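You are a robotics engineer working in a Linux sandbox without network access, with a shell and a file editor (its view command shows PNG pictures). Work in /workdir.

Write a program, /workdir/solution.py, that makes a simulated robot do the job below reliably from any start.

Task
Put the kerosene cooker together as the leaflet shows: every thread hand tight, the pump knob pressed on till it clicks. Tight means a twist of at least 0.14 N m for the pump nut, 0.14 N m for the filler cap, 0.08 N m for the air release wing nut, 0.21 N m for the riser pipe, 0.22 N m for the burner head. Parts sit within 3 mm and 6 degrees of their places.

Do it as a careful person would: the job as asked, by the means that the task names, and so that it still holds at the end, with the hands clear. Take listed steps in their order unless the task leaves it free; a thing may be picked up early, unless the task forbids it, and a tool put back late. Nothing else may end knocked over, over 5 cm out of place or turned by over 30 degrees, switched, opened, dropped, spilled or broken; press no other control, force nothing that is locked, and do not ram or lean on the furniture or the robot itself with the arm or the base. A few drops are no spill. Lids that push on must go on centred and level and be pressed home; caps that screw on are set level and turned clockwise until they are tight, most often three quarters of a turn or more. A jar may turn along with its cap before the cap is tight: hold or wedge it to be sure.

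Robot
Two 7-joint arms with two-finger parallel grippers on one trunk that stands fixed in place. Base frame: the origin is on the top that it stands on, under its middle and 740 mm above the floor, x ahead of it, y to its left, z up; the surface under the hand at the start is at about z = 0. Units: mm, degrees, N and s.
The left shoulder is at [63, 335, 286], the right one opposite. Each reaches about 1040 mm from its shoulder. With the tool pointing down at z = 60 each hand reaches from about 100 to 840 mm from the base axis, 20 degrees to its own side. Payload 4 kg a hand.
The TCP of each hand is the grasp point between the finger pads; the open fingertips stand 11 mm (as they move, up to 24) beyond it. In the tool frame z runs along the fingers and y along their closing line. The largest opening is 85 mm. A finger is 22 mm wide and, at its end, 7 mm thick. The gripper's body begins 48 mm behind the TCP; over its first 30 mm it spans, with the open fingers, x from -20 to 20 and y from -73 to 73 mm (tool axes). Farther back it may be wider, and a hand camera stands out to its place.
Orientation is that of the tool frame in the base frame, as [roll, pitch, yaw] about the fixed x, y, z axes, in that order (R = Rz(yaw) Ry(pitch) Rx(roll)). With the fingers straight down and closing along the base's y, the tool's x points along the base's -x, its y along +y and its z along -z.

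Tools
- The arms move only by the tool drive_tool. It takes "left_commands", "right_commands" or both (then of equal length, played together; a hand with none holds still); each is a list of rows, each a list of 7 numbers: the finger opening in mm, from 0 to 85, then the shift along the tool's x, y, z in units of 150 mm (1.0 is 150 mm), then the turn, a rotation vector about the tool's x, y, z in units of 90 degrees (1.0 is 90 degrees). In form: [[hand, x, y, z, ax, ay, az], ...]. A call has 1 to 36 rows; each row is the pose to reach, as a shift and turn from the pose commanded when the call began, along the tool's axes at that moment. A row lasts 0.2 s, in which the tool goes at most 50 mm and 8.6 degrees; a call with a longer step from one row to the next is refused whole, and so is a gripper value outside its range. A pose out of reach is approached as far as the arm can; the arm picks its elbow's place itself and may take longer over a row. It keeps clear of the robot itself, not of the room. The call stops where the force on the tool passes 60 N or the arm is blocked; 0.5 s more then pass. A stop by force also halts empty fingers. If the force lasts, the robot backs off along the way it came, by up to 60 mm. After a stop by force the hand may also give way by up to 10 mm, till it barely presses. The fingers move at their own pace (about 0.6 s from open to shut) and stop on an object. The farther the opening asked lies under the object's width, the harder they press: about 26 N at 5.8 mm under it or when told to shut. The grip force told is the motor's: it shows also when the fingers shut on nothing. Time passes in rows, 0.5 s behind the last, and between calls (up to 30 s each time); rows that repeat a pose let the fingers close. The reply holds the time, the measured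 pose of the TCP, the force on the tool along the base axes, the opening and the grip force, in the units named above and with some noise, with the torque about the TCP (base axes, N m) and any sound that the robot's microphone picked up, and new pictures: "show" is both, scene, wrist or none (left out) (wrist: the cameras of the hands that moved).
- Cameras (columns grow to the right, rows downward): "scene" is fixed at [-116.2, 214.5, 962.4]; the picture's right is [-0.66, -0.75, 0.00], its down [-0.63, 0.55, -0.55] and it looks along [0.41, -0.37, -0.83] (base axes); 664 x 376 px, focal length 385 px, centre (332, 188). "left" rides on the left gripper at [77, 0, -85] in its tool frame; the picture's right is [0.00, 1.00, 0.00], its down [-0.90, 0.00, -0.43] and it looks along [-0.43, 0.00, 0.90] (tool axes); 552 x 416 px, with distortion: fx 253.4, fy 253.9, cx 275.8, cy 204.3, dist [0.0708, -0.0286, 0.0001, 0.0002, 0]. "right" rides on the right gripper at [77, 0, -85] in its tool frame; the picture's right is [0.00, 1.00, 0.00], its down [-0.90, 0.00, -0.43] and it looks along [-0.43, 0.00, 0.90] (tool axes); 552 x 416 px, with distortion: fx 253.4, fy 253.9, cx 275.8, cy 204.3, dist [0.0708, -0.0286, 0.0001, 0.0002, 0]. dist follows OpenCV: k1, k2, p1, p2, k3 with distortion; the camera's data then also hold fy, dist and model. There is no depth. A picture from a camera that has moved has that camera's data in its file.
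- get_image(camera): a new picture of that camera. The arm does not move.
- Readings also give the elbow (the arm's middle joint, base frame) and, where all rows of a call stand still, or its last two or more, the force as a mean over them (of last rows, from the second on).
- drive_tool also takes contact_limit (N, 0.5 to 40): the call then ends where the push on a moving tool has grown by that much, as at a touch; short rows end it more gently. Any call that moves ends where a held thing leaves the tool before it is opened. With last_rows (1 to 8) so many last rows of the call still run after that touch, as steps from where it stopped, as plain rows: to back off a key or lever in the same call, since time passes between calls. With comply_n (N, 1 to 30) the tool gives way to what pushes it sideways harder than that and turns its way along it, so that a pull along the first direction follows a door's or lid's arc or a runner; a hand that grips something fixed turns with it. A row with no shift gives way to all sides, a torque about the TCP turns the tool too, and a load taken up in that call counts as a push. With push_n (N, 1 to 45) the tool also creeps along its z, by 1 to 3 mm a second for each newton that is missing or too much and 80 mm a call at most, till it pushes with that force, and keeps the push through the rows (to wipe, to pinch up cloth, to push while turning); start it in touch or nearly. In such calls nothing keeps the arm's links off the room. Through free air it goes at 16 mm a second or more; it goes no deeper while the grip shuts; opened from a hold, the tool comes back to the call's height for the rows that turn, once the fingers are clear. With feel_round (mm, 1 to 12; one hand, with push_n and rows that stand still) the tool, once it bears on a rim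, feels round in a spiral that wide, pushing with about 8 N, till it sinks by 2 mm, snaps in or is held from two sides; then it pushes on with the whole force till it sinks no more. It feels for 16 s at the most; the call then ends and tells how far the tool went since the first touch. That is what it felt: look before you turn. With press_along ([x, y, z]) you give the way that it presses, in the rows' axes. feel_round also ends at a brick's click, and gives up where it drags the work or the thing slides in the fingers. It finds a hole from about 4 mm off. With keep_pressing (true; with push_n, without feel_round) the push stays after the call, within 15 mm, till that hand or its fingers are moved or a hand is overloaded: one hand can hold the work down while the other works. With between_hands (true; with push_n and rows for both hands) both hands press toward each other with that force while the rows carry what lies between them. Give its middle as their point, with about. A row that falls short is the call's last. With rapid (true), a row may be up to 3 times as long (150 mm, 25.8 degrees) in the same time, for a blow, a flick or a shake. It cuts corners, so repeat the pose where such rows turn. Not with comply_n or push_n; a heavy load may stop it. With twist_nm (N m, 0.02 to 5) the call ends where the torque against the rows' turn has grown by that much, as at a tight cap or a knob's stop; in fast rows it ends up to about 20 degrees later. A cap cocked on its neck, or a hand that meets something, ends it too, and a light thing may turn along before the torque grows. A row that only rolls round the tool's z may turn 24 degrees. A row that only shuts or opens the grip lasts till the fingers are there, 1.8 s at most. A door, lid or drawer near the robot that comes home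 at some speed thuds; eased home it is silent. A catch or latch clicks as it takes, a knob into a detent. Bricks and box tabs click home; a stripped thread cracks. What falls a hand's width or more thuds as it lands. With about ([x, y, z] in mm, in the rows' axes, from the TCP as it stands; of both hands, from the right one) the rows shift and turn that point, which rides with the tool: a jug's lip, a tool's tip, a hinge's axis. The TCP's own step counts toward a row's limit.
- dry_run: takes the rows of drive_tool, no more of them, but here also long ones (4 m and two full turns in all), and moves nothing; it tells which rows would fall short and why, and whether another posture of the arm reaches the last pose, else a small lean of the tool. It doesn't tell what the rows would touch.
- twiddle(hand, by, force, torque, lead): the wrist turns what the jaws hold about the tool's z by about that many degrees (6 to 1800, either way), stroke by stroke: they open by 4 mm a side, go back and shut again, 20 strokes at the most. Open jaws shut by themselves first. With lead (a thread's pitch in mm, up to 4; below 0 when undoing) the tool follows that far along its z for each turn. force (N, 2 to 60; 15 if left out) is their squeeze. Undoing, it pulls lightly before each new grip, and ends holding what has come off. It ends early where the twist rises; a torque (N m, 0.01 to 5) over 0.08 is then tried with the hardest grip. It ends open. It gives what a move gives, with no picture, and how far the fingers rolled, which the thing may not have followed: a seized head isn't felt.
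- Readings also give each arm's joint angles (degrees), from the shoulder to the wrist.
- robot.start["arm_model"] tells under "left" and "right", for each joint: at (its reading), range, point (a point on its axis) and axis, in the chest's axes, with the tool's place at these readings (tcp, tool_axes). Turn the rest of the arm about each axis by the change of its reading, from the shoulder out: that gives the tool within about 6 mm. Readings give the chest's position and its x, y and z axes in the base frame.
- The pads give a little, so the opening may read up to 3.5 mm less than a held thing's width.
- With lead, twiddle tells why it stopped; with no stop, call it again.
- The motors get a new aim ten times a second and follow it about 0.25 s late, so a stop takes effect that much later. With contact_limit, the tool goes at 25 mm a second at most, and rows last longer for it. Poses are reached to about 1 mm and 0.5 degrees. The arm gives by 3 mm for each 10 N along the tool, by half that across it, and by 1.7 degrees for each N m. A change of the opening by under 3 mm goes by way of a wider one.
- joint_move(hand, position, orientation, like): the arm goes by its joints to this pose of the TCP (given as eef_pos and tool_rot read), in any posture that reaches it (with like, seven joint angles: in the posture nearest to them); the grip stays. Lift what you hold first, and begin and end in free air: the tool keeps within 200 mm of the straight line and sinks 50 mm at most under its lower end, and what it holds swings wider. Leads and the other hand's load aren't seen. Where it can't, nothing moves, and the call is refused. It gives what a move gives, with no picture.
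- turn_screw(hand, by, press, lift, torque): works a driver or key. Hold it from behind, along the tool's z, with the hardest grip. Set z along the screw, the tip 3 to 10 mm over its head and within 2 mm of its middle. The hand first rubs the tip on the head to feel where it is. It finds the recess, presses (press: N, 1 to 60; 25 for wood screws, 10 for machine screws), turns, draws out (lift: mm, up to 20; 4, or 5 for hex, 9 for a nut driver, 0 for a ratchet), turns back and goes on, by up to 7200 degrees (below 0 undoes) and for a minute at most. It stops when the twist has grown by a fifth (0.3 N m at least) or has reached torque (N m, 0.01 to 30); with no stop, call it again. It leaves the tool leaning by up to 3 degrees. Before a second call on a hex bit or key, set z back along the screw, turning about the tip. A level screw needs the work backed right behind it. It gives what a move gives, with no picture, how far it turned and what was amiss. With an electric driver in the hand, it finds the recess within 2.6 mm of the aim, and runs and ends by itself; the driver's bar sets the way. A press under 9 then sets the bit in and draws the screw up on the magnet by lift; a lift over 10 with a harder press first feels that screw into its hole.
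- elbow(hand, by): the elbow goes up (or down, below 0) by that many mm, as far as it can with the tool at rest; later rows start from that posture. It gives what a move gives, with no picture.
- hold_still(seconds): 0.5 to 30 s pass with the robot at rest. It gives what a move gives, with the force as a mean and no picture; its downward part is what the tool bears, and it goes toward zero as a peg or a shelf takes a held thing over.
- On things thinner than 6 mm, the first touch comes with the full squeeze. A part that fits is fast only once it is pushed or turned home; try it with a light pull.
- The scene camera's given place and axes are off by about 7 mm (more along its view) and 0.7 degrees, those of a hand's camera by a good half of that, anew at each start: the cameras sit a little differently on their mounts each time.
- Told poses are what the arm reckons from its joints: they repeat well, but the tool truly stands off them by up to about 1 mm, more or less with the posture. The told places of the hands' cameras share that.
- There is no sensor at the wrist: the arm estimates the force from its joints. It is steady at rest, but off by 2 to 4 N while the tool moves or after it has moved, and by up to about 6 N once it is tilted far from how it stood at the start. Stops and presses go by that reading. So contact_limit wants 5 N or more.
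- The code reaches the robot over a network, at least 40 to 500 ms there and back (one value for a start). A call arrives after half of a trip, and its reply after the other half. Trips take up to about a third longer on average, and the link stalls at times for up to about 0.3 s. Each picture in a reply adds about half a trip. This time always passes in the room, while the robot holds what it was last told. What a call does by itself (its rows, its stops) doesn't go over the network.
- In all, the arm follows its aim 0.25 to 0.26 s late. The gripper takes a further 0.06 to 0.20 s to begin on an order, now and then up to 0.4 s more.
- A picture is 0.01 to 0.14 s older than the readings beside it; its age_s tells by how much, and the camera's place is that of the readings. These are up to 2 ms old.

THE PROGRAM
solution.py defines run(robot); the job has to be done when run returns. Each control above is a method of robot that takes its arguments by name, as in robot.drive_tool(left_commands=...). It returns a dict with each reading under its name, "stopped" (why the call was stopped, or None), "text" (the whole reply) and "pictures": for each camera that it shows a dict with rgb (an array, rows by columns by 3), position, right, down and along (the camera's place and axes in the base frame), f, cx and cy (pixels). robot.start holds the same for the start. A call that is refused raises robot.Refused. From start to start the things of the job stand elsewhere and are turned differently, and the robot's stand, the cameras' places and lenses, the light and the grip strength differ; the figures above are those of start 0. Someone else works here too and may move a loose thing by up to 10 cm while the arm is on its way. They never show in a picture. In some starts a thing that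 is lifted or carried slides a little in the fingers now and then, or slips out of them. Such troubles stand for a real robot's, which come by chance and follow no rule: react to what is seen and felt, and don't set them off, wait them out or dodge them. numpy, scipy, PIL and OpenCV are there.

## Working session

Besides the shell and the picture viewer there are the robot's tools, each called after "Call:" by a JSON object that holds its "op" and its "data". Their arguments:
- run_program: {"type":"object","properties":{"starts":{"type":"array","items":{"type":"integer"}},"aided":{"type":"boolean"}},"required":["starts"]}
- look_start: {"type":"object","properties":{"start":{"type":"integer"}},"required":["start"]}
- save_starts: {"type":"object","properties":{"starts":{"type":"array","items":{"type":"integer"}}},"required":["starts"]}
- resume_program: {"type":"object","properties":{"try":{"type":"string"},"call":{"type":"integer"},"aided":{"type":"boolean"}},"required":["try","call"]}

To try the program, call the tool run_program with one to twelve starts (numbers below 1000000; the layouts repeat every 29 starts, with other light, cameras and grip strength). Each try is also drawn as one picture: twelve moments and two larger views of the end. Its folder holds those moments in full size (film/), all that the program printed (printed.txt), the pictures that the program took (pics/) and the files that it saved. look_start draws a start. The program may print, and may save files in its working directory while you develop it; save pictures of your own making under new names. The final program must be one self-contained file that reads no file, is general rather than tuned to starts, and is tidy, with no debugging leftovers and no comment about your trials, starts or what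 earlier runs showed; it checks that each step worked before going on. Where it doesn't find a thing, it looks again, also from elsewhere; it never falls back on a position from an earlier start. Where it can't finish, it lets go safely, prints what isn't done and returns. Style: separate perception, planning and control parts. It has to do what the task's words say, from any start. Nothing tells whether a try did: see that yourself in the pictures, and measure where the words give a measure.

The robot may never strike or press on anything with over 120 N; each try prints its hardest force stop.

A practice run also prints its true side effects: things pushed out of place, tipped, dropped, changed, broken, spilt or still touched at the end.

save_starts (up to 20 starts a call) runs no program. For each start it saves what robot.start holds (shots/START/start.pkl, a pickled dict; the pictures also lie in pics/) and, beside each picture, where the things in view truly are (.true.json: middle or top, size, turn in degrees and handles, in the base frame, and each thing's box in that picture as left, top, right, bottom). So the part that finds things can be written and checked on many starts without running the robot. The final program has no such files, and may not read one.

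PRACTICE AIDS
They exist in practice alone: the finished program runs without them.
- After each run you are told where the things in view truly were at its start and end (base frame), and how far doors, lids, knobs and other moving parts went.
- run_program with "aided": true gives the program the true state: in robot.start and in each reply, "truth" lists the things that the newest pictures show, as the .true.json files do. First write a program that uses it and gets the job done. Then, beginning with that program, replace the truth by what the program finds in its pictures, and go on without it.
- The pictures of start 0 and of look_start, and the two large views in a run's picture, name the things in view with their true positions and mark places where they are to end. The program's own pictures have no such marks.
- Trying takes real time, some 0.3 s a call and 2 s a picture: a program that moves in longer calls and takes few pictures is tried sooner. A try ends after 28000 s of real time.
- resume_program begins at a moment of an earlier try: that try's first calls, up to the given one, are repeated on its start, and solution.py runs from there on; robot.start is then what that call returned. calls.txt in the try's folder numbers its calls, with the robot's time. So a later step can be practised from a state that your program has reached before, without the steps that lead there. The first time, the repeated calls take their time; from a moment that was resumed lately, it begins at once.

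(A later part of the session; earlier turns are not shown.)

```bash
cd /workdir; cat src/n_job.py
```

```text
# =============================================================================
# Control: putting the cooker together
# =============================================================================

SQUEEZE = 8.0           # how far under a part's width the fingers are told to shut
FIRM_TWIST = 0.3        # N m: more than any thread needs, and less than turns the tank along
ATTEMPTS = 10


class Job:
    def __init__(self, robot):
        self.bench = Bench(robot)
        self.planner = Planner(self.bench.room, [arm.linkage for arm in self.bench.arms])
        self.last_used = None

    def carry_out(self, step):
        """Fetch the part for a step and mount it; after a setback, find it again and start over."""
        lost, staged = None, False
        for _ in range(ATTEMPTS):
            try:
                self.put_back()
                thing, lost = self.bench.locate(step.kind) if lost is None else self.recover(step, lost), None
                if not step.needs_force and self.is_seated(thing, step):
                    return self.bench.count_as_fitted(thing)
                arm, plan = self.take(thing, step, staged)
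                if plan.spot is None:
                    return self.mount(arm, step)
                self.set_down(arm, plan.spot)
                staged = True
            except Setback as setback:
                print(f"{step.kind.name}: {setback}")
                lost, staged = lost if setback.spot is None else setback.spot, False
        raise Impasse(f"the {step.kind.name} could not be mounted")

    def recover(self, step, spot):
        """Find a part that was lost at a spot; if that was over its seat, it may have dropped onto it."""
        arm = self.bench.arm_of(self.last_used)
        if max(flat_distance(point, self.seat_of(step)[:3, 3]) for point in (spot, arm.aim[:3, 3])) < 75:
            self.back_off(arm, step.kind.holds[0].width + SEAT_GAP)
            seen = self.look_at_seat(arm, step)
            if seen.quality > LIKELY:
                self.bench.room.add(seen)
                return seen
        return self.bench.search(step.kind, spot)

    def plan(self, thing, step, staged):
        """How to take a part; one that was set down for a better grip shouldn't be set down the same way again."""
        for most_tilt in [tilt_of(thing.pose) - 45] * staged + [tilt_of(thing.pose) + 10]:
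            plan = self.planner.choose(thing, step, self.bench.tank.pose, most_tilt, self.last_used)
            if plan:
                return plan
        self.bench.room.remove(thing)
        raise Setback("there is no way to take it", thing.middle)

    def take(self, thing, step, staged):
        """Close in on a part, looking at it on the way, and lift it; tell the arm and its plan."""
        for _ in range(4):
            plan = self.plan(thing, step, staged)
            arm, part, views = self.bench.arm_of(plan.linkage), plan.part, []
            self.last_used = plan.linkage
            arm.grip(plan.grip.hold.width + PICK_GAP)
            self.bench.travel(arm, self.planner.stand_off(arm.linkage, part @ plan.grip.pose).pose)
            while len(views) < 2 and pose_gap(part, plan.part, thing.kind.radius) < 6:
                if views:
                    arm.glide(part @ plan.grip.pose @ shift(z=-45))
                views.append(self.bench.look(arm))
                thing = self.bench.confirm(thing, views)
                part = turned_like(thing.kind, thing.pose, plan.part)
            if pose_gap(part, plan.part, thing.kind.radius) < 6:
                self.lift(arm, thing, part, plan.grip)
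                return arm, plan
        raise Setback("the pictures of it don't agree")

    def lift(self, arm, thing, part, grip):
        tool, opening = part @ grip.pose, arm.opening
        arrived = not arm.probe(tool, 10, pace=5) or pose_gap(arm.pose, tool, 0) < 2
        if arrived:
            arm.grip(grip.hold.width - SQUEEZE)
        if not arrived or not arm.holds(grip.hold) or arm.width > grip.hold.width + 2.5:
            arm.grip(opening)
            arm.glide(tool @ shift(z=-60))
            raise Setback("the fingers didn't close on it" if arrived else "the hand met something on the way to it")
        held = inverse(arm.pose) @ part
        arm.load = Load(thing.kind, grip, shift(*(held - inverse(grip.pose))[:3, 3] * [1, 0, 1]) @ inverse(grip.pose), part)
        self.bench.room.remove(thing)
        arm.glide((raised(arm.linkage, tool, self.planner.lift_needed(thing.kind, part)) or self.planner.stand_off(arm.linkage, tool)).pose, 20)

    def check_hold(self, arm):
        """Look at the part in a hand, which may have slid; tell the view."""
        view = arm.look().mask_fingers()
        seen = find_in_hand(view, arm.load.kind, arm.load.held, self.bench.room.things)
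        if seen.quality > DOUBTFUL:
            arm.load.held = seen.pose
        return view

    def back_off(self, arm, opening):
        """Let go, and draw the hand back."""
        arm.load = None
        if arm.opening < opening:
            arm.grip(opening)
        if posture(arm.linkage, arm.aim @ shift(z=-45)):
            arm.glide(arm.aim @ shift(z=-45), 15)

    def set_down(self, arm, spot):
        load = arm.load
        self.bench.travel(arm, shift(z=45) @ spot @ inverse(load.held))
        self.check_hold(arm)
        arm.glide(shift(z=38 if load.kind in (LEG, PLUNGER) else 8) @ spot @ inverse(load.held))
        arm.probe(shift(z=-3) @ spot @ inverse(load.held), 6)
        self.bench.room.add(Thing(load.kind, spot))
        self.back_off(arm, load.grip.hold.width + SEAT_GAP)

    def put_back(self):
        """Return whatever a failed attempt has left in a hand."""
        for arm in self.bench.arms:
            if arm.load:
                self.set_down(arm, arm.load.origin)

    def mount(self, arm, step):
        opening = arm.load.grip.hold.width + SEAT_GAP
        spin, sweep = self.insert(arm, step)
        screwing = step.thread and Screwing(arm, step, spin, sweep)
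        if screwing:
            screwing.tighten()
        elif step.needs_force:
            self.click_home(arm)
        self.back_off(arm, opening)
        arm.lift_elbow()
        seen = self.verify(arm, step)
        if screwing and seen.quality > LIKELY and not self.is_seated(seen, step):
            screwing.undo()
        if not screwing and (seen.quality < MISSING or seen.quality > LIKELY and not self.is_seated(seen, step)):
            raise Setback("it doesn't sit in its place", seen.middle)
        self.bench.count_as_fitted(seen if seen.quality > LIKELY else Thing(step.kind, self.seat_of(step) @ turn(Z, spin)))

    def align(self, arm, step):
        """Bring the held part to just above what it goes onto; tell its turn there and the sweep of a stroke."""
        load, tank = arm.load, self.bench.tank

        def tool(height):
            return tank.pose @ shift(*step.at, step.entry + height) @ turn(Z, spin) @ inverse(load.held)

        for _ in range(4):
            slid = pose_gap(inverse(load.held), load.grip.pose, 30) > 3
            cost, spin, sweep = self.planner.seating(arm.linkage, Grip(load.grip.hold, inverse(load.held), 1) if slid else load.grip, step, tank.pose)
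            if cost == math.inf:
                raise Setback("this grip can't seat it")
            self.bench.travel(arm, tool(HOVER))
            for height, lower, allowed in ((HOVER, 7, 6), (7, 2.5, 2.5)):
                view = self.check_hold(arm)
                self.bench.sight_cooker(view, [(load.kind.solids, view.tool @ load.held)])
                if pose_gap(arm.aim, tool(height), 20) > allowed:
                    break
                arm.glide(tool(lower), 8)
            else:
                return spin, sweep
        raise Setback("it can't be lined up")

    def insert(self, arm, step):
        """Lower the held part until it rests on its seat or thread; tell its turn and the sweep of a stroke."""
        for attempt in range(4):
            spin, sweep = self.align(arm, step)
            start = arm.aim

            def depth():
                return (arm.pose @ arm.load.held - self.bench.tank.pose)[2, 3] - step.seat

            touched = arm.probe(shift(z=-depth() - 4) @ arm.aim, 6)
            if touched and depth() > step.give and attempt > 0:
                arm.feel_round()
                touched = arm.probe(shift(z=-depth() - 4) @ arm.aim, 6)
            if touched and depth() <= step.give:
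                return spin, sweep
            arm.glide(shift(z=start[2, 3] - arm.aim[2, 3] + 10) @ arm.aim, 8)
        raise Setback("it doesn't go on")

    def click_home(self, arm):
        for force in (18, 30):
            arm.probe(shift(z=-16) @ arm.aim, force)
            if any("snap" in sound for sound in arm.sounds[-4:]):
                return
        arm.glide(shift(z=30) @ arm.aim, 8)
        raise Setback("it doesn't click")

    def seat_of(self, step):
        return self.bench.tank.pose @ step.place

    def is_seated(self, thing, step):
        return np.linalg.norm((thing.pose - self.seat_of(step))[:3, 3]) < 2.5 and tilt_of(thing.pose) < 5

    def look_at_seat(self, arm, step):
        view = arm.look().mask_fingers()
        self.bench.sight_cooker(view, [(step.kind.solids, self.seat_of(step))])
        return find_on_cooker(view, step.kind, self.seat_of(step), self.bench.room.things)

    def verify(self, arm, step):
        """The part as it sits on the cooker; if the picture leaves doubt, look again from farther up."""
        seen = self.look_at_seat(arm, step)
        if seen.quality < DOUBTFUL or not self.is_seated(seen, step):
            higher = raised(arm.linkage, arm.aim, 45)
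            if higher:
                arm.glide(higher.pose)
                seen = max(seen, self.look_at_seat(arm, step), key=lambda thing: thing.quality)
        return seen

    def stand_clear(self):
        """Put down what a hand still holds, and take both hands away from the work."""
        for arm in self.bench.arms:
            try:
                if arm.load:
                    self.set_down(arm, arm.load.origin)
                if self.bench.tank:
                    self.bench.park(arm, beads([self.bench.tank.middle, self.bench.tank.middle + 500 * Z]))
            except Setback as setback:
                print(f"while standing clear: {setback}")


class Screwing:
    """Turns a part that rests on its thread, stroke by stroke."""

    def __init__(self, arm, step, spin, sweep):
        self.arm, self.step, self.load, self.hold = arm, step, arm.load, arm.load.grip.hold
        self.first, self.last, self.angle, self.turned = spin, spin - sweep, spin, 0.0
        self.frame = shift(*(arm.aim @ arm.load.held)[:3, 3]) @ turn(Z, heading((arm.aim @ arm.load.held)[:3, 0]) - spin)
        self.grip = inverse(arm.load.held)
        self.needed = 360 * step.thread.travel / step.thread.pitch

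    def sunk(self, turned):
        return shift(z=-np.clip(turned, 0, self.needed) * self.step.thread.pitch / 360) @ self.frame

    def stroke(self, end, limit=FIRM_TWIST):
        """Turn the part until an angle or a twist is reached, and let go of it; tell whether it resisted."""
        arm, turned = self.arm, self.turned + self.angle - end
        poses = arc(shift(z=-0.5) @ self.sunk(turned), self.grip, self.angle, end, gently=turned > self.needed - 120)
        stopped = arm.drive(poses + poses[-1:], twist_nm=limit)
        if stopped:
            middle = (self.angle + end) / 2
            end = middle + heading((inverse(self.frame @ turn(Z, middle)) @ arm.aim @ inverse(self.grip))[:3, 0])
        self.turned, self.angle, twist = self.turned + self.angle - end, end, arm.twist
        arm.load = None
        arm.grip(turning_width(self.step.kind, self.hold) + SEAT_GAP)
        return stopped or twist - arm.twist > FIRM_TWIST

    def take_hold(self, start):
        """Turn the open hand back to an angle, or as far as a flat part allows, and close it again."""
        arm, period = self.arm, self.step.kind.period
        if not self.hold.is_round:
            start = self.angle + period * int((start - self.angle) / period + 0.03 * np.sign(start - self.angle))
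        self.grip, self.frame[2, 3] = self.load.grip.pose, self.step.seat + self.step.thread.travel
        poses = arc(self.sunk(self.turned), self.grip, self.angle, start)
        stopped = arm.drive(straight_line(arm.aim, poses[0], 10) + poses[1:], self.hold.width - SQUEEZE)
        self.angle, self.load.held = start, inverse(self.grip)
        if stopped or not arm.holds(self.hold):
            raise Setback("the fingers lost it between two strokes", self.frame[:3, 3])
        arm.load = self.load

    def tighten(self):
        """Go on until two strokes in a row meet resistance, or the pads have long been slipping on the seated part."""
        resisted = False
        while self.turned < self.needed + 720:
            slipping = self.hold.is_round and self.turned > self.needed + 90
            end = max(self.last, self.angle - 40) if resisted else self.last
            before, resisted = resisted, self.stroke(end, self.step.thread.tight + 0.05 if slipping else FIRM_TWIST)
            if before and resisted:
                return None if self.turned > 0.6 * self.needed else self.undo()
            self.take_hold(self.first)
        if self.comes_off():
            raise Setback("the thread didn't catch")

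    def comes_off(self):
        """Pull lightly at the part; if it stays, let go of it."""
        arm, start = self.arm, self.arm.aim
        if not arm.probe(shift(z=self.step.entry + 10 - (start @ self.load.held)[2, 3]) @ start, 7):
            return True
        arm.load = None
        arm.drive([start], self.hold.width + SEAT_GAP)
        return False

    def undo(self):
        """Unscrew a part that has jammed, and lift it off."""
        self.turned = min(self.turned, self.needed)
        for _ in range(2 + int((self.turned + 100) / (self.first - self.last))):
            self.take_hold(self.last)
            self.stroke(self.first, 2 * FIRM_TWIST)
        self.take_hold(self.angle)
        if self.comes_off():
            raise Setback("it jammed on the thread")
        raise Impasse(f"the {self.step.kind.name} neither goes home nor comes off")


def run(robot):
    job, steps = Job(robot), list(STEPS)
    try:
        job.bench.survey()
        while steps:
            job.carry_out(steps[0])
            print(f"{steps.pop(0).kind.name}: done")
    except (Setback, Impasse) as trouble:
        print(f"Stopped: {trouble}. Not done: {', '.join(step.kind.name for step in steps)}.")
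    job.stand_clear()
```

Call:
{"op": "run_program", "data": {"starts": [14,9,4,0,18,3], "aided": true}}

```text
start 14: the program ran to its end; ended at 850 s after 307 calls; force stops 0; side effects: ks riser is still touched; picture: runs/018_start14/film.png
truly, at the start (base frame, mm): cooker tank middle [390.0, -60.0, 57.0], turned 66.0 degrees; pump plunger middle [202.0, 78.0, 46.0], turned -83.0 degrees; fibre washer middle [219.0, -287.0, 18.0], turned -90.0 degrees; priming dish middle [395.0, -262.0, 15.0], turned -166.0 degrees; inner burner cap middle [236.0, -191.0, 11.0], turned 133.0 degrees; outer burner cap middle [522.0, -475.0, 15.0], turned 24.0 degrees; cooker leg middle [178.0, 285.0, 106.0], turned -83.0 degrees; cooker leg middle [184.0, 233.0, 106.0], turned -83.0 degrees; cooker leg middle [190.0, 181.0, 106.0], turned -83.0 degrees; cooker leg middle [196.0, 130.0, 106.0], turned -83.0 degrees; pan support middle [408.0, 204.0, 11.0], turned 12.0 degrees; pump nut middle [150.0, -67.0, 8.0], turned 18.0 degrees; pump knob middle [413.0, -582.0, 13.0], turned 50.0 degrees; filler cap middle [210.0, -32.0, 9.0], turned 163.0 degrees; air release wing nut middle [325.0, -422.0, 22.0], turned 87.0 degrees; riser pipe middle [64.0, -214.0, 32.0], turned 47.0 degrees
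truly, at the end (base frame, mm): cooker tank middle [389.0, -62.0, 57.0], turned 66.0 degrees; fibre washer middle [389.0, -62.0, 87.0], turned -160.0 degrees; priming dish middle [395.0, -262.0, 15.0], turned -166.0 degrees; inner burner cap middle [236.0, -191.0, 11.0], turned 133.0 degrees; outer burner cap middle [522.0, -475.0, 15.0], turned 24.0 degrees; cooker leg middle [178.0, 285.0, 106.0], turned -83.0 degrees; cooker leg middle [184.0, 233.0, 106.0], turned -83.0 degrees; cooker leg middle [190.0, 181.0, 106.0], turned -83.0 degrees; cooker leg middle [196.0, 130.0, 106.0], turned -83.0 degrees; pan support middle [408.0, 204.0, 11.0], turned 12.0 degrees; pump nut middle [150.0, -67.0, 8.0], turned 18.0 degrees; pump knob middle [410.0, -12.0, 162.0], turned 117.0 degrees; filler cap middle [367.0, -111.0, 95.0], turned -102.0 degrees; air release wing nut middle [325.0, -422.0, 22.0], turned 87.0 degrees; riser pipe middle [389.0, -62.0, 120.0], turned 68.0 degrees; burner head middle [210.0, -432.0, 34.0], turned 90.0 degrees
pump nut: it isn't where it was seen
pump nut: it isn't where it was seen
pump nut: it isn't where it was seen
pump nut: it isn't where it was seen
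watchdog

start 9: the program ran to its end; ended at 852 s after 254 calls; force stops 0; side effects: none; picture: runs/018_start9/film.png
truly, at the start (base frame, mm): cooker tank middle [414.0, -119.0, 57.0], turned -87.0 degrees; pump plunger middle [137.0, 14.0, 46.0], turned -80.0 degrees; fibre washer middle [219.0, -337.0, 18.0], turned -90.0 degrees; inner burner cap middle [543.0, -597.0, 11.0], turned 136.0 degrees; outer burner cap middle [579.0, -313.0, 15.0], turned 176.0 degrees; cooker leg middle [100.0, 219.0, 106.0], turned -80.0 degrees; cooker leg middle [109.0, 168.0, 106.0], turned -80.0 degrees; cooker leg middle [118.0, 117.0, 106.0], turned -80.0 degrees; cooker leg middle [128.0, 65.0, 106.0], turned -80.0 degrees; pan support middle [344.0, 164.0, 11.0], turned 98.0 degrees; pump nut middle [272.0, -204.0, 8.0], turned 141.0 degrees; pump knob middle [380.0, -609.0, 13.0], turned -164.0 degrees; filler cap middle [170.0, -273.0, 9.0], turned -178.0 degrees; air release wing nut middle [226.0, -191.0, 14.0], turned -92.0 degrees; riser pipe middle [361.0, -537.0, 40.0], turned 24.0 degrees; burner head middle [504.0, -311.0, 20.0], turned -86.0 degrees
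truly, at the end (base frame, mm): cooker tank middle [411.0, -119.0, 57.0], turned -90.0 degrees; pump plunger middle [137.0, 14.0, 46.0], turned -80.0 degrees; priming dish middle [412.0, -120.0, 145.0], turned -10.0 degrees; inner burner cap middle [412.0, -119.0, 192.0], turned -164.0 degrees; outer burner cap middle [579.0, -313.0, 15.0], turned 176.0 degrees; cooker leg middle [100.0, 219.0, 106.0], turned -80.0 degrees; cooker leg middle [109.0, 168.0, 106.0], turned -80.0 degrees; cooker leg middle [118.0, 117.0, 106.0], turned -80.0 degrees; cooker leg middle [128.0, 65.0, 106.0], turned -80.0 degrees; pan support middle [344.0, 164.0, 11.0], turned 98.0 degrees; pump nut middle [272.0, -204.0, 8.0], turned 141.0 degrees; pump knob middle [380.0, -609.0, 13.0], turned -164.0 degrees; filler cap middle [170.0, -273.0, 9.0], turned -178.0 degrees; air release wing nut middle [226.0, -191.0, 14.0], turned -92.0 degrees; riser pipe middle [411.0, -119.0, 120.0], turned -162.0 degrees; burner head middle [411.0, -119.0, 168.0], turned 172.0 degrees
inner burner cap: it isn't where it was seen
watchdog

start 4: the program ran to its end; ended at 736 s after 257 calls; force stops 0; side effects: none; picture: runs/018_start4/film.png
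truly, at the start (base frame, mm): cooker tank middle [404.0, 20.0, 57.0], turned 166.0 degrees; fibre washer middle [219.0, -237.0, 18.0], turned -90.0 degrees; priming dish middle [308.0, -156.0, 7.0], turned 43.0 degrees; inner burner cap middle [370.0, -392.0, 19.0], turned 36.0 degrees; outer burner cap middle [343.0, -538.0, 15.0], turned 162.0 degrees; cooker leg middle [195.0, 326.0, 106.0], turned -89.0 degrees; cooker leg middle [196.0, 274.0, 106.0], turned -89.0 degrees; cooker leg middle [197.0, 222.0, 106.0], turned -89.0 degrees; cooker leg middle [198.0, 170.0, 106.0], turned -89.0 degrees; pan support middle [385.0, 268.0, 11.0], turned -93.0 degrees; pump nut middle [141.0, -528.0, 8.0], turned 131.0 degrees; pump knob middle [393.0, -511.0, 13.0], turned -37.0 degrees; air release wing nut middle [233.0, -107.0, 14.0], turned 25.0 degrees; riser pipe middle [416.0, -139.0, 32.0], turned 147.0 degrees; burner head middle [354.0, -310.0, 34.0], turned 40.0 degrees; cooker leaflet middle [695.0, 40.0, 133.0], turned -82.0 degrees
truly, at the end (base frame, mm): cooker tank middle [404.0, 20.0, 57.0], turned 166.0 degrees; pump plunger middle [199.0, 119.0, 46.0], turned -86.0 degrees; fibre washer middle [219.0, -237.0, 18.0], turned -90.0 degrees; priming dish middle [308.0, -156.0, 7.0], turned 43.0 degrees; inner burner cap middle [370.0, -392.0, 19.0], turned 36.0 degrees; outer burner cap middle [343.0, -538.0, 15.0], turned 162.0 degrees; cooker leg middle [354.0, 103.0, 130.0], turned -133.0 degrees; cooker leg middle [321.0, -30.0, 130.0], turned -88.0 degrees; cooker leg middle [487.0, 70.0, 130.0], turned -58.0 degrees; cooker leg middle [684.0, -297.0, 6.0], turned -12.0 degrees; pan support middle [403.0, 19.0, 227.0], turned -104.0 degrees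; pump nut middle [141.0, -528.0, 8.0], turned 131.0 degrees; pump knob middle [393.0, -511.0, 13.0], turned -37.0 degrees; filler cap middle [175.0, 44.0, 9.0], turned 124.0 degrees; air release wing nut middle [233.0, -107.0, 14.0], turned 25.0 degrees; riser pipe middle [416.0, -139.0, 32.0], turned 147.0 degrees
cooker leg: it doesn't go on
cooker leg: it isn't where it was seen
cooker leg: it isn't where it was seen
pump plunger: there is no way to take it
pump plunger: there is no way to take it
pump plunger: there is no way to take it
pump plunger: there is no way to take it
watchdog

start 0: the program ran to its end; ended at 763 s after 307 calls; force stops 0; side effects: none; picture: runs/018_start0/film.png
truly, at the start (base frame, mm): cooker tank middle [322.0, -141.0, 57.0], turned -102.0 degrees; pump plunger middle [196.0, 39.0, 46.0], turned -82.0 degrees; fibre washer middle [219.0, -337.0, 18.0], turned -90.0 degrees; priming dish middle [482.0, -529.0, 14.0], turned -163.0 degrees; inner burner cap middle [130.0, -153.0, 11.0], turned 62.0 degrees; outer burner cap middle [218.0, -611.0, 15.0], turned 0.0 degrees; cooker leg middle [166.0, 245.0, 106.0], turned -82.0 degrees; cooker leg middle [174.0, 193.0, 106.0], turned -82.0 degrees; cooker leg middle [181.0, 142.0, 106.0], turned -82.0 degrees; cooker leg middle [189.0, 90.0, 106.0], turned -82.0 degrees; pan support middle [403.0, 151.0, 11.0], turned -82.0 degrees; pump nut middle [353.0, -491.0, 16.0], turned 174.0 degrees; pump knob middle [311.0, -314.0, 21.0], turned 160.0 degrees; filler cap middle [455.0, -302.0, 17.0], turned 71.0 degrees; air release wing nut middle [235.0, -490.0, 22.0], turned -37.0 degrees; burner head middle [390.0, -597.0, 26.0], turned -139.0 degrees
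truly, at the end (base frame, mm): cooker tank middle [320.0, -140.0, 57.0], turned -109.0 degrees; pump plunger middle [196.0, 39.0, 46.0], turned -82.0 degrees; priming dish middle [482.0, -529.0, 14.0], turned -163.0 degrees; inner burner cap middle [321.0, -140.0, 192.0], turned 74.0 degrees; outer burner cap middle [321.0, -140.0, 196.0], turned 102.0 degrees; cooker leg middle [166.0, 245.0, 106.0], turned -82.0 degrees; cooker leg middle [174.0, 193.0, 106.0], turned -82.0 degrees; cooker leg middle [181.0, 142.0, 106.0], turned -82.0 degrees; cooker leg middle [189.0, 90.0, 106.0], turned -82.0 degrees; pan support middle [403.0, 151.0, 11.0], turned -82.0 degrees; pump nut middle [353.0, -491.0, 16.0], turned 174.0 degrees; pump knob middle [311.0, -314.0, 21.0], turned 160.0 degrees; filler cap middle [455.0, -302.0, 17.0], turned 71.0 degrees; air release wing nut middle [235.0, -490.0, 22.0], turned -37.0 degrees; riser pipe middle [320.0, -140.0, 120.0], turned 1.0 degrees; burner head middle [320.0, -140.0, 168.0], turned 56.0 degrees
priming dish: the pictures of it don't agree
priming dish: the pictures of it don't agree
priming dish: the pictures of it don't agree
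priming dish: the pictures of it don't agree

start 18: the program ran to its end; ended at 848 s after 301 calls; force stops 0; side effects: none; picture: runs/018_start18/film.png
truly, at the start (base frame, mm): cooker tank middle [276.0, -455.0, 57.0], turned -32.0 degrees; pump plunger middle [176.0, -259.0, 46.0], turned -90.0 degrees; fibre washer middle [216.0, -642.0, 18.0], turned -90.0 degrees; priming dish middle [300.0, -898.0, 7.0], turned 107.0 degrees; inner burner cap middle [430.0, -706.0, 19.0], turned -29.0 degrees; outer burner cap middle [286.0, -678.0, 23.0], turned 41.0 degrees; cooker leg middle [177.0, -51.0, 106.0], turned -90.0 degrees; cooker leg middle [177.0, -103.0, 106.0], turned -90.0 degrees; cooker leg middle [177.0, -155.0, 106.0], turned -90.0 degrees; cooker leg middle [177.0, -207.0, 106.0], turned -90.0 degrees; pan support middle [390.0, -180.0, 11.0], turned -176.0 degrees; pump nut middle [429.0, -838.0, 16.0], turned -23.0 degrees; pump knob middle [125.0, -587.0, 13.0], turned -84.0 degrees; filler cap middle [116.0, -495.0, 9.0], turned -130.0 degrees; air release wing nut middle [465.0, -538.0, 14.0], turned -111.0 degrees; riser pipe middle [450.0, -396.0, 32.0], turned -13.0 degrees
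truly, at the end (base frame, mm): cooker tank middle [275.0, -453.0, 57.0], turned -33.0 degrees; pump plunger middle [176.0, -259.0, 46.0], turned -90.0 degrees; fibre washer middle [216.0, -642.0, 18.0], turned -90.0 degrees; priming dish middle [300.0, -898.0, 7.0], turned 107.0 degrees; inner burner cap middle [430.0, -706.0, 19.0], turned -29.0 degrees; outer burner cap middle [286.0, -678.0, 23.0], turned 41.0 degrees; cooker leg middle [370.0, -433.0, 130.0], turned 174.0 degrees; cooker leg middle [254.0, -358.0, 130.0], turned -148.0 degrees; cooker leg middle [295.0, -547.0, 130.0], turned 162.0 degrees; cooker leg middle [180.0, -472.0, 130.0], turned 162.0 degrees; pan support middle [275.0, -452.0, 227.0], turned 147.0 degrees; pump nut middle [429.0, -838.0, 16.0], turned -23.0 degrees; pump knob middle [125.0, -587.0, 13.0], turned -84.0 degrees; filler cap middle [229.0, -423.0, 95.0], turned -13.0 degrees; air release wing nut middle [465.0, -538.0, 14.0], turned -111.0 degrees; riser pipe middle [450.0, -396.0, 32.0], turned -13.0 degrees
cooker leg: it doesn't go on

start 3: the program ran to its end; ended at 738 s after 241 calls; force stops 0; side effects: none; picture: runs/018_start3/film.png
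truly, at the start (base frame, mm): cooker tank middle [151.0, -162.0, 57.0], turned -11.0 degrees; fibre washer middle [219.0, -337.0, 18.0], turned -90.0 degrees; priming dish middle [235.0, -394.0, 15.0], turned -4.0 degrees; inner burner cap middle [277.0, -581.0, 13.0], turned 1.0 degrees; outer burner cap middle [390.0, -509.0, 23.0], turned 119.0 degrees; cooker leg middle [120.0, 203.0, 106.0], turned -80.0 degrees; cooker leg middle [129.0, 152.0, 106.0], turned -80.0 degrees; cooker leg middle [137.0, 101.0, 106.0], turned -80.0 degrees; cooker leg middle [146.0, 49.0, 106.0], turned -80.0 degrees; pan support middle [417.0, -20.0, 11.0], turned 169.0 degrees; pump nut middle [433.0, -610.0, 8.0], turned 153.0 degrees; pump knob middle [320.0, -240.0, 13.0], turned -47.0 degrees; filler cap middle [476.0, -212.0, 9.0], turned -23.0 degrees; air release wing nut middle [265.0, -622.0, 14.0], turned 99.0 degrees; riser pipe middle [319.0, -476.0, 40.0], turned 172.0 degrees; burner head middle [502.0, -333.0, 26.0], turned 133.0 degrees
truly, at the end (base frame, mm): cooker tank middle [151.0, -162.0, 57.0], turned -11.0 degrees; pump plunger middle [155.0, -2.0, 46.0], turned -80.0 degrees; fibre washer middle [219.0, -337.0, 18.0], turned -90.0 degrees; priming dish middle [235.0, -394.0, 15.0], turned -4.0 degrees; inner burner cap middle [277.0, -581.0, 13.0], turned 1.0 degrees; outer burner cap middle [390.0, -509.0, 23.0], turned 119.0 degrees; cooker leg middle [117.0, 207.0, 106.0], turned -80.0 degrees; cooker leg middle [130.0, 265.0, 35.0], turned 128.0 degrees; cooker leg middle [137.0, 101.0, 106.0], turned -80.0 degrees; cooker leg middle [231.0, -107.0, 130.0], turned -105.0 degrees; pan support middle [417.0, -20.0, 11.0], turned 169.0 degrees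; pump nut middle [433.0, -610.0, 8.0], turned 153.0 degrees; pump knob middle [320.0, -240.0, 13.0], turned -47.0 degrees; filler cap middle [476.0, -212.0, 9.0], turned -23.0 degrees; air release wing nut middle [286.0, -609.0, 6.0], turned 113.0 degrees; riser pipe middle [319.0, -476.0, 40.0], turned 172.0 degrees
air release wing nut: it slipped out of the fingers
air release wing nut: there is no way to take it
air release wing nut: there is no way to take it
air release wing nut: there is no way to take it
cooker leg: it doesn't go on
cooker leg: it doesn't go on
cooker leg: it isn't where it was seen
watchdog
```

```bash
cd /workdir; cut -c1-230 runs/018_start14/log.txt | grep -v "went" | head -330
```

```text
   0.0 #0 pid 7064 /workdir/runs/018_start14 18:28:09
  24.3 #14 SETBACK the right arm refused a move (it found no way there; nothing moved) None call<swing<follow<travel<view_from<explore<survey<
  24.3 #15 SETBACK the right arm refused a move (it found no way there; nothing moved) None call<swing<follow<travel<view_from<explore<survey<
  24.3 #15 SETBACK the left arm has no free way None travel<view_from<explore<survey<_dev<run<<module><
  24.3 #15 SETBACK the right arm has no free way None travel<view_from<explore<survey<_dev<run<<module><
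  24.3 #15 SETBACK the left arm has no free way None travel<view_from<explore<survey<_dev<run<<module><
  24.3 #15 SETBACK the left arm has no free way None travel<view_from<explore<survey<_dev<run<<module><
  24.3 #15 SETBACK the left arm has no free way None travel<view_from<explore<survey<_dev<run<<module><
  24.3 #15 SETBACK the left arm has no free way None travel<view_from<explore<survey<_dev<run<<module><
  24.3 #15 SETBACK the left arm has no free way None travel<view_from<explore<survey<_dev<run<<module><
  24.3 #15 SETBACK the right arm has no free way None travel<view_from<explore<survey<_dev<run<<module><
  24.3 #15 SETBACK the left arm has no free way None travel<view_from<explore<survey<_dev<run<<module><
  24.3 #15 SETBACK the left arm has no free way None travel<view_from<explore<survey<_dev<run<<module><
  34.6 #16 SETBACK the left arm has no free way None travel<view_from<explore<survey<_dev<run<<module><
  34.6 #16 SETBACK the left arm has no free way None travel<view_from<explore<survey<_dev<run<<module><
  78.1 #30   large tank q0.59 n2208 [389.  -61.   56.5] t0.0 2.1s
 130.4 #47   large rts board q0.73 n1118 [ 329.  -374.5    4. ] t0.0 1.0s
 130.4 #47   large od holder q0.64 n1041 [189.4 181.3  20. ] t0.0 1.0s
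 130.4 #47   rods ['p plunger q0.34 n150 [201.8  78.   46. ] t0.1', 'ooker leg q0.52 n388 [195.3 129.8 105.5] t0.2', 'ooker leg q0.53 n307 [189.6 180.6 105.5] t0.3', 'ooker leg q0.52 n223 [183.  232.3 105.5] t0.3', 'ooker leg q0.5
 130.4 #47   large n support q0.68 n3136 [407.9 203.8  11. ] t0.0 1.2s
 186.3 #60   large rts board q0.73 n1159 [ 329.8 -375.4    4. ] t0.0 1.0s
 186.3 #60   large od holder q0.70 n1043 [189.6 181.2  20. ] t0.0 1.2s
 186.3 #60   rods ['p plunger q0.35 n150 [201.8  78.1  46. ] t0.1', 'ooker leg q0.53 n388 [195.1 129.5 105.5] t0.1', 'ooker leg q0.55 n307 [189.3 180.8 105.5] t0.2', 'ooker leg q0.54 n223 [183.1 232.3 105.5] t0.3', 'ooker leg q0.5
 186.3 #60   large n support q0.69 n3139 [407.8 203.6  11. ] t0.0 1.5s
 186.3 #60   small 22.7s 
      pump nut q0.77 n222 [150.3 -66.9   7.4] t0.0 
      iller cap q0.75 n295 [209.6 -31.8   8.4] t0.0 
      pump knob q0.73 n122 [ 413.7 -581.4   12.5] t0.0 
      urner cap q0.69 n228 [ 522.9 -474.2   14.5] t0.0 
      iser pipe q0.66 n318 [  63.7 -214.9   31.5] t0.0 
      re washer q0.64 n154 [ 218.4 -287.4   17.4] t0.0 
      urner cap q0.64 n185 [ 235.9 -191.3   10.6] t0.0 
      ming dish q0.61 n568 [ 395.2 -262.    14.3] t0.0 
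      rner head q0.53 n373 [ 211.5 -432.2   34.1] t0.0 
       wing nut q0.50 n154 [ 325.2 -421.7   22. ] t0.0
 186.3 #60 == pump plunger cpu 51 mem 303 18:33:05
 186.3 #60   plan ('R', np.float64(1.8), 'lean 0', None) 1.9s
 228.7 #64   find_again v23 p plunger q0.49 n48 [201.8  78.5  46. ] t0.4 moved [-0.   0.3 -0. ] [([202.0, 78.0, 46.0], 0)] 0.1s
 231.3 #66   find_again v24 p plunger q0.52 n108 [201.8  78.3  46. ] t0.7 moved [-0.1 -0.2  0. ] [([202.0, 78.0, 46.0], 0)] 0.1s
 234.1 #67   probe 10 False left 0.9 part  [-0.3, -1.0, -0.9]
 238.4 #69   lifted 5.9 23.6 [-0.7 -0.  82. ]
 241.8 #71   find_in_hand v25 q0.83 n86 d[-2.5  0.  -1.4] r[-0.  -2.4  0. ] at [410.2 -11.3 179.2] [([411.0, -12.0, 178.0], 1)] 0.1s
 241.8 #71   find_cooker v25 q0.68 n457 d[-0.2 -0.4 -0. ] at [389.2 -60.1  -0. ] 66.3 [([390.0, -60.0, 57.0], 0, 66.0)] 0.1s
 244.3 #73   find_in_hand v26 q0.78 n86 d[-0.1  0.  -0. ] r[-0.  -0.1 -0. ] at [411.5  -9.9 160.1] [([412.0, -10.0, 159.0], 2)] 0.2s
 244.3 #73   find_cooker v26 q0.68 n427 d[0.2 0.1 0. ] at [389.4 -60.   -0. ] 66.3 [([390.0, -60.0, 57.0], 0, 66.0)] 0.1s
 250.7 #75   probe 6 True left 5.6 part [410.5 -10.5  79.3] [0.3, -0.1, -0.3]
 254.0 #78   find_cooker v27 q0.68 n466 d[-0.2  0.2  0. ] at [389.1 -59.8  -0. ] 66.3 [([390.0, -60.0, 57.0], 0, 66.0)] 0.1s
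 254.0 #78   find_on_cooker v27 p plunger q0.37 n77 [410.6 -10.3 117.9] t0.1 d[-0.2  0.1 -0.1] [([411.0, -11.0, 118.0], 0)] 0.1s
 254.0 #78 DONE pump plunger
 254.0 #78 == pump nut cpu 54 mem 304 18:34:41
 254.0 #78   plan ('R', np.float64(2.6), 'lean 0', None) 1.1s
 260.4 #81   find_again v28 pump nut q0.33 n84 [150.2 -66.9   7.5] t0.0 moved [-0.1  0.   0.1] [([150.0, -67.0, 8.0], 0)] 0.3s
 263.1 #83   find_again v29 pump nut q0.35 n203 [150.1 -66.7   7.4] t0.0 moved [-0.1  0.1 -0.1] [([150.0, -67.0, 8.0], 0)] 0.7s
 263.1 #83 SETBACK it isn't where it was seen [150.2 -66.9   7.5] confirm<take
 263.1 #83 SEARCH pump nut [150.2 -66.9   7.5]
 298.9 #89   small 0.3s 
      pump nut q0.37 n104 [150.8 -67.7   7.5] t0.0
 309.3 #94   small 0.2s 
      pump nut q0.77 n205 [150.9 -67.3   7.5] t0.0
 309.3 #94   plan ('R', np.float64(2.6), 'lean 0', None) 1.0s
 323.9 #99   find_again v34 pump nut q0.32 n86 [150.2 -66.8   7.5] t0.0 moved [-0.7  0.5  0. ] [([150.0, -67.0, 8.0], 0)] 0.3s
 326.6 #101   find_again v35 pump nut q0.35 n205 [150.2 -66.9   7.4] t0.0 moved [-0.  -0.1 -0.1] [([150.0, -67.0, 8.0], 0)] 0.5s
 326.6 #101 SETBACK it isn't where it was seen [150.2 -66.8   7.5] confirm<take
 326.6 #101 SEARCH pump nut [150.2 -66.8   7.5]
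 362.0 #107   small 0.3s 
      pump nut q0.37 n104 [150.8 -67.6   7.5] t0.0
 372.3 #112   small 0.1s 
      pump nut q0.77 n205 [150.8 -67.3   7.5] t0.0
 372.3 #112   plan ('R', np.float64(2.6), 'lean 0', None) 0.6s
 386.4 #117   find_again v40 pump nut q0.33 n84 [150.  -67.    7.5] t0.0 moved [-0.8  0.3 -0. ] [([150.0, -67.0, 8.0], 0)] 0.2s
 389.1 #119   find_again v41 pump nut q0.36 n203 [150.  -66.9   7.4] t0.0 moved [ 0.   0.1 -0.1] [([150.0, -67.0, 8.0], 0)] 0.3s
 389.1 #119 SETBACK it isn't where it was seen [150.  -67.    7.5] confirm<take
 389.1 #119 SEARCH pump nut [150.  -67.    7.5]
 424.1 #125   small 0.3s 
      pump nut q0.39 n104 [150.7 -67.8   7.5] t0.0
 433.5 #129   small 0.1s 
      pump nut q0.77 n205 [150.8 -67.4   7.5] t0.0
 433.5 #129   plan ('R', np.float64(2.6), 'lean 0', None) 0.7s
 447.6 #134   find_again v46 pump nut q0.31 n84 [150.1 -67.1   7.5] t0.0 moved [-0.7  0.3 -0. ] [([150.0, -67.0, 8.0], 0)] 0.2s
 450.3 #136   find_again v47 pump nut q0.35 n203 [150.  -66.8   7.3] t0.0 moved [-0.   0.3 -0.1] [([150.0, -67.0, 8.0], 0)] 0.4s
 450.3 #136 SETBACK it isn't where it was seen [150.1 -67.1   7.5] confirm<take
 450.3 #136 IMPASSE the pump nut could not be mounted
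 450.3 #136 == pump knob cpu 68 mem 304 18:38:54
 450.3 #136   plan ('R', np.float64(0.5), 'lean 0', None) 0.3s
 462.3 #141   find_again v48 pump knob q0.71 n78 [ 413.7 -581.4   12.5] t0.0 moved [-0.  0. -0.] [([413.0, -582.0, 13.0], 0)] 0.1s
 464.8 #143   find_again v49 pump knob q0.76 n193 [ 413.8 -581.3   12.4] t0.0 moved [ 0.1  0.1 -0.1] [([413.0, -582.0, 13.0], 0)] 0.2s
 467.9 #144   probe 10 False left 0.2 part  [0.1, -1.3, -0.8]
 470.5 #146   lifted 25.7 19.7 [-0.  -0.  32.8]
 479.8 #150   find_in_hand v50 q0.70 n111 d[-0.3  0.  -0. ] r[ 0. -0. -0.] at [410.4 -10.5 195.3] [([411.0, -11.0, 195.0], 0)] 0.2s
 479.8 #150   find_cooker v50 q0.69 n494 d[-0.1 -0.2  0. ] at [389. -60.  -0.] 66.3 [([390.0, -60.0, 57.0], 0, 66.0)] 0.1s
 482.5 #152   find_in_hand v51 q0.71 n111 d[-0. -0. -0.] r[ 0. -0.  0.] at [410.8 -10.6 177.7] [([411.0, -11.0, 178.0], 0)] 0.2s
 482.5 #152   find_cooker v51 q0.69 n496 d[ 0.2 -0.1  0. ] at [389.2 -60.1  -0. ] 66.3 [([390.0, -60.0, 57.0], 0, 66.0)] 0.1s
 486.3 #154 HEARD snap
 486.3 #154   probe 6 True left 4.4 part [411.  -10.3 149. ] [-1.3, -0.8, -0.6]
 488.8 #155   probe 18 True left 15.3 part [412.6  -9.  148.2] [1.0, -1.4, -1.2]
 492.2 #158   find_cooker v52 q0.66 n499 d[-0.1  0.  -0. ] at [389.1 -60.   -0. ] 66.3 [([390.0, -60.0, 57.0], 0, 66.0)] 0.1s
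 492.2 #158   find_on_cooker v52 pump knob q0.50 n114 [410.4 -10.9 161.7] t0.2 d[-0.5 -0.3  0.2] [([411.0, -11.0, 162.0], 0)] 0.1s
 492.2 #158 DONE pump knob
 492.2 #158 == filler cap cpu 70 mem 304 18:40:00
 492.2 #158   plan ('R', np.float64(2.6), 'lean 0', None) 1.4s
 500.1 #162   find_again v53 iller cap q0.78 n115 [209.5 -31.8   8.5] t0.0 moved [-0.2  0.1  0.1] [([210.0, -32.0, 9.0], 0)] 0.1s
 502.6 #164   find_again v54 iller cap q0.81 n280 [209.3 -31.5   8.5] t0.0 moved [-0.1  0.2  0. ] [([210.0, -32.0, 9.0], 0)] 0.1s
 505.4 #165   probe 10 False left 0.4 part  [-0.7, -0.2, 0.3]
 508.7 #167   lifted 34.3 20.3 [ 0.1 -0.  27. ]
 519.1 #170   find_in_hand v55 q0.71 n150 d[0.2 0.1 0. ] r[-0.  0.  0.] at [ 367.2 -109.3  128.4] [([368.0, -110.0, 128.0], 0)] 0.2s
 519.1 #170   find_cooker v55 q0.58 n556 d[ 0.3  0.2 -0. ] at [389.4 -59.9  -0. ] 66.4 [([390.0, -60.0, 57.0], 0, 66.0)] 0.1s
 521.8 #172   find_in_hand v56 q0.67 n150 d[0. 0. 0.] r[-0.  0.  0.] at [ 367.4 -109.   110.1] [([368.0, -110.0, 110.0], 0)] 0.2s
 521.8 #172   find_cooker v56 q0.59 n527 d[-0.2  0.1  0.1] at [389.3 -59.8   0.1] 66.3 [([390.0, -60.0, 57.0], 0, 66.0)] 0.1s
 525.3 #174   probe 6 True left 9.4 part [ 367.1 -109.3   90.7] [0.0, -1.2, -0.4]
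 533.7 #176   stroke 240/1080  twist 0.01 [ 367.2 -109.1  116.6] [ 62.2 -76.3]
 544.8 #179   stroke 480/1080  twist -0.01 [ 366.5 -109.9  114.1] [ 78.  -65.1]
 555.7 #182   stroke 720/1080  twist 0.03 [ 367.9 -110.6  113.3] [ 80.7 -62.4]
 566.7 #185   stroke 960/1080  twist 0.06 [ 367.  -111.3  112.5] [ 79.2 -63.4]
 577.6 #188   stroke 1089/1080 RESISTED twist -0.10 [ 368.4 -110.1  112.8] [-44.1 -39.6]
 583.6 #191   stroke 1094/1080 RESISTED twist -0.05 [ 367.  -110.2  112.5] [-87.6  52. ]
 587.7 #194   MEASURE [(' tank', 66.0, [0.0, 113.0]), ('r cap', -102.0, [86.0, 103.0]), (' pipe', 47.0, [0.0, 63.0])] 156.4
 599.7 #195 STOPPED right the twist at the wrist rose to the torque asked for [ 367.2 -110.4  112.9] [-1.2, 0.2, -1.9]
 600.6 #196   MEASURE 0.14 the twist at the wrist rose to the torque asked for 1.0 2 hd 154 51.6 [(' tank', 66.0, [0.0, 113.0]), ('r cap', -101.0, [86.0, 103.0]), (' pipe', 47.0, [0.0, 63.0])]
 612.6 #197 STOPPED right the twist at the wrist rose to the torque asked for [ 367.3 -110.5  112.8] [-0.9, -0.9, 0.4]
 613.5 #198   MEASURE 0.24000000000000002 the twist at the wrist rose to the torque asked for 1.0 2 hd 154 51.6 [(' tank', 66.0, [0.0, 113.0]), ('r cap', -102.0, [86.0, 103.0]), (' pipe', 47.0, [0.0, 63.0])]
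 617.8 #201   find_cooker v57 q0.56 n603 d[-0.2 -1.3 -0.1] at [389.1 -61.1  -0. ] 66.2 [([389.0, -62.0, 57.0], 0, 66.0)] 0.1s
 617.8 #201   find_on_cooker v57 iller cap q0.60 n166 [ 367.  -110.4   95.1] t0.4 d[-0.3  0.1  0.6] [([367.0, -111.0, 95.0], 0)] 0.1s
 617.8 #201 DONE filler cap
 617.8 #201 == fibre washer cpu 74 mem 304 18:43:17
 617.8 #201   plan ('L', np.float64(2.8), 'lean 0', None) 0.5s
 631.8 #206   find_again v58 re washer q0.63 n68 [ 218.8 -287.3   17.4] t0.0 moved [0.3 0.1 0. ] [([219.0, -287.0, 18.0], 0)] 0.1s
 634.3 #208   find_again v59 re washer q0.70 n166 [ 218.9 -287.4   17.5] t0.0 moved [ 0.1 -0.1  0.1] [([219.0, -287.0, 18.0], 0)] 0.1s
 637.2 #209   probe 10 False left 0.3 part  [0.1, -0.2, 1.0]
 640.4 #211   lifted 24.8 24.4 [ 0.1  0.  22. ]
 649.9 #214   find_in_hand v60 q0.59 n96 d[ 0.4 -0.2  0. ] r[ 0.  0. -0.] at [389.4 -61.5 120.5] [([389.0, -61.0, 121.0], 0)] 0.1s
 649.9 #214   find_cooker v60 q0.57 n632 d[ 0.4 -0.7 -0.1] at [389.5 -61.8  -0.1] 66.1 [([389.0, -62.0, 57.0], 0, 66.0)] 0.1s
 652.4 #216   find_in_hand v61 q0.58 n96 d[ 0.1 -0.   0. ] r[ 0.  0. -0.] at [389.4 -61.7 102.1] [([389.0, -61.0, 102.0], 0)] 0.2s
 652.4 #216   find_cooker v61 q0.55 n649 d[0.1 0.  0. ] at [389.6 -61.8  -0.1] 66.1 [([389.0, -62.0, 57.0], 0, 66.0)] 0.1s
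 656.1 #218   probe 6 True left 6.1 part [389.9 -62.   88. ] [-0.5, -0.1, 1.0]
 660.0 #221   find_cooker v62 q0.56 n607 d[-0.2  0.   0. ] at [389.4 -61.8  -0.1] 66.1 [([389.0, -62.0, 57.0], 0, 66.0)] 0.1s
 660.0 #221   find_on_cooker v62 re washer q0.55 n86 [389.5 -61.8  87.7] t0.1 d[ 0.1 -0.   0.2] [([390.0, -62.0, 88.0], 0)] 0.1s
 660.0 #221 DONE fibre washer
 660.0 #221 == riser pipe cpu 76 mem 304 18:44:07
 660.0 #221   plan ('L', np.float64(8.1), 'lean 35', (array([550., 110.,   0.]), 0)) 2.8s
 670.2 #225   find_again v63 iser pipe q0.45 n129 [  63.9 -214.6   31.5] t0.0 moved [0.2 0.3 0. ] [([64.0, -214.0, 32.0], 0)] 0.5s
 673.4 #227   find_again v64 iser pipe q0.48 n276 [  64.2 -214.5   31.6] t0.0 moved [0.2 0.1 0.1] [([64.0, -214.0, 32.0], 0)] 0.9s
 677.3 #228   probe 10 False left 0.3 part  [0.1, 0.4, 0.8]
 680.2 #230   lifted 27.5 20.4 [-10.4  -0.   27.7]
 688.8 #233   find_in_hand v65 q0.70 n92 d[0.1 0.1 0. ] r[0. 0. 0.] at [549.4 109.8  76.5] [([550.0, 110.0, 76.0], 0)] 0.2s
 692.3 #235   probe 6 True left 3.3 part [550.7 109.5   0.2] [0.7, 0.3, 1.7]
 695.3 #237   plan ('L', np.float64(3.4), 'lean 0', None) 1.0s
 705.0 #241   find_again v66 iser pipe q0.70 n136 [550.7 109.6  31.5] t0.0 moved [ 0.7 -0.4  0. ] [([551.0, 110.0, 32.0], 0)] 0.1s
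 707.5 #243   find_again v67 iser pipe q0.69 n337 [551.  109.8  31.5] t0.0 moved [ 0.3  0.2 -0. ] [([551.0, 110.0, 32.0], 0)] 0.1s
 710.4 #244   probe 10 False left 0.5 part  [-1.1, 0.5, 0.1]
 713.6 #246   lifted 27.5 24.3 [ 0.3 -0.  26.6]
 720.0 #249   find_in_hand v68 q0.64 n195 d[-0.2 -0.4 -0. ] r[-0.  0. -0.] at [389.8 -61.5 150.8] [([389.0, -62.0, 151.0], 0)] 0.2s
 720.0 #249   find_cooker v68 q0.56 n609 d[ 0.4 -0.1  0. ] at [389.8 -61.9  -0. ] 66.1 [([389.0, -62.0, 57.0], 0, 66.0)] 0.2s
 722.8 #251   find_in_hand v69 q0.66 n196 d[-0.  -0.1 -0. ] r[-0.  0. -0.] at [389.6 -61.9 132.6] [([389.0, -62.0, 133.0], 0)] 0.2s
 722.8 #251   find_cooker v69 q0.54 n605 d[-0.1 -0.1 -0. ] at [389.7 -62.   -0. ] 66.1 [([389.0, -62.0, 57.0], 0, 66.0)] 0.1s
 725.8 #253   probe 6 True left 8.0 part [389.5 -61.8  93.4] [-0.8, 0.1, 0.7]
 730.0 #255   stroke 80/1080  twist -0.08 [389.6 -61.1 119.5] [-23.3  89. ]
 736.4 #258   stroke 160/1080  twist 0.00 [390.1 -61.8 118.9] [-22.5  89.7]
 743.0 #261   stroke 240/1080  twist 0.02 [390.1 -62.3 119.2] [-22.4  89.7]
 749.8 #264   stroke 320/1080  twist 0.02 [389.4 -61.5 119.2] [-22.9  89. ]
 756.1 #267   stroke 400/1080  twist 0.02 [389.8 -62.1 118.2] [-22.9  89.2]
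 762.2 #270   stroke 480/1080  twist 0.03 [390.1 -62.2 117.9] [-22.9  89. ]
 768.8 #273   stroke 560/1080  twist -0.05 [390.4 -61.9 117.9] [-23.   89.2]
 776.2 #276   stroke 640/1080  twist -0.03 [389.1 -61.7 117.2] [-23.1  88.8]
 782.9 #279   stroke 720/1080  twist -0.03 [390.3 -61.6 117.4] [-22.8  89.2]
 789.9 #282   stroke 800/1080  twist -0.02 [390.4 -61.7 116.8] [-23.   88.9]
 796.6 #285   stroke 880/1080  twist -0.07 [390.3 -62.  116.1] [-23.1  88.9]
 803.1 #288   stroke 960/1080  twist 0.04 [390.4 -62.2 116.1] [-23.4  88.9]
 810.7 #291   stroke 1040/1080  twist 0.03 [390.4 -61.7 116.3] [ 13.3 112.6]
 818.2 #294   stroke 1120/1080  twist 0.01 [390.  -61.9 115.4] [ 52.7 136.8]
 826.6 #297   stroke 1193/1080 RESISTED twist 0.03 [389.3 -61.7 115.5] [ 63.9 135.7]
 833.6 #300   stroke 1233/1080  twist 0.19 [388.9 -62.3 114.9] [ 72.2 107.6]
 841.0 #303   stroke 1310/1080 RESISTED twist 0.00 [388.7 -62.6 114.4] [ 66.6 141.8]
 848.0 #306   stroke 1350/1080  twist 0.15 [388.8 -62.3 115. ] [ 75.5 109.1]
 850.4 #307 ABORT
 850.4 #307 END cpu 86 18:48:59
```

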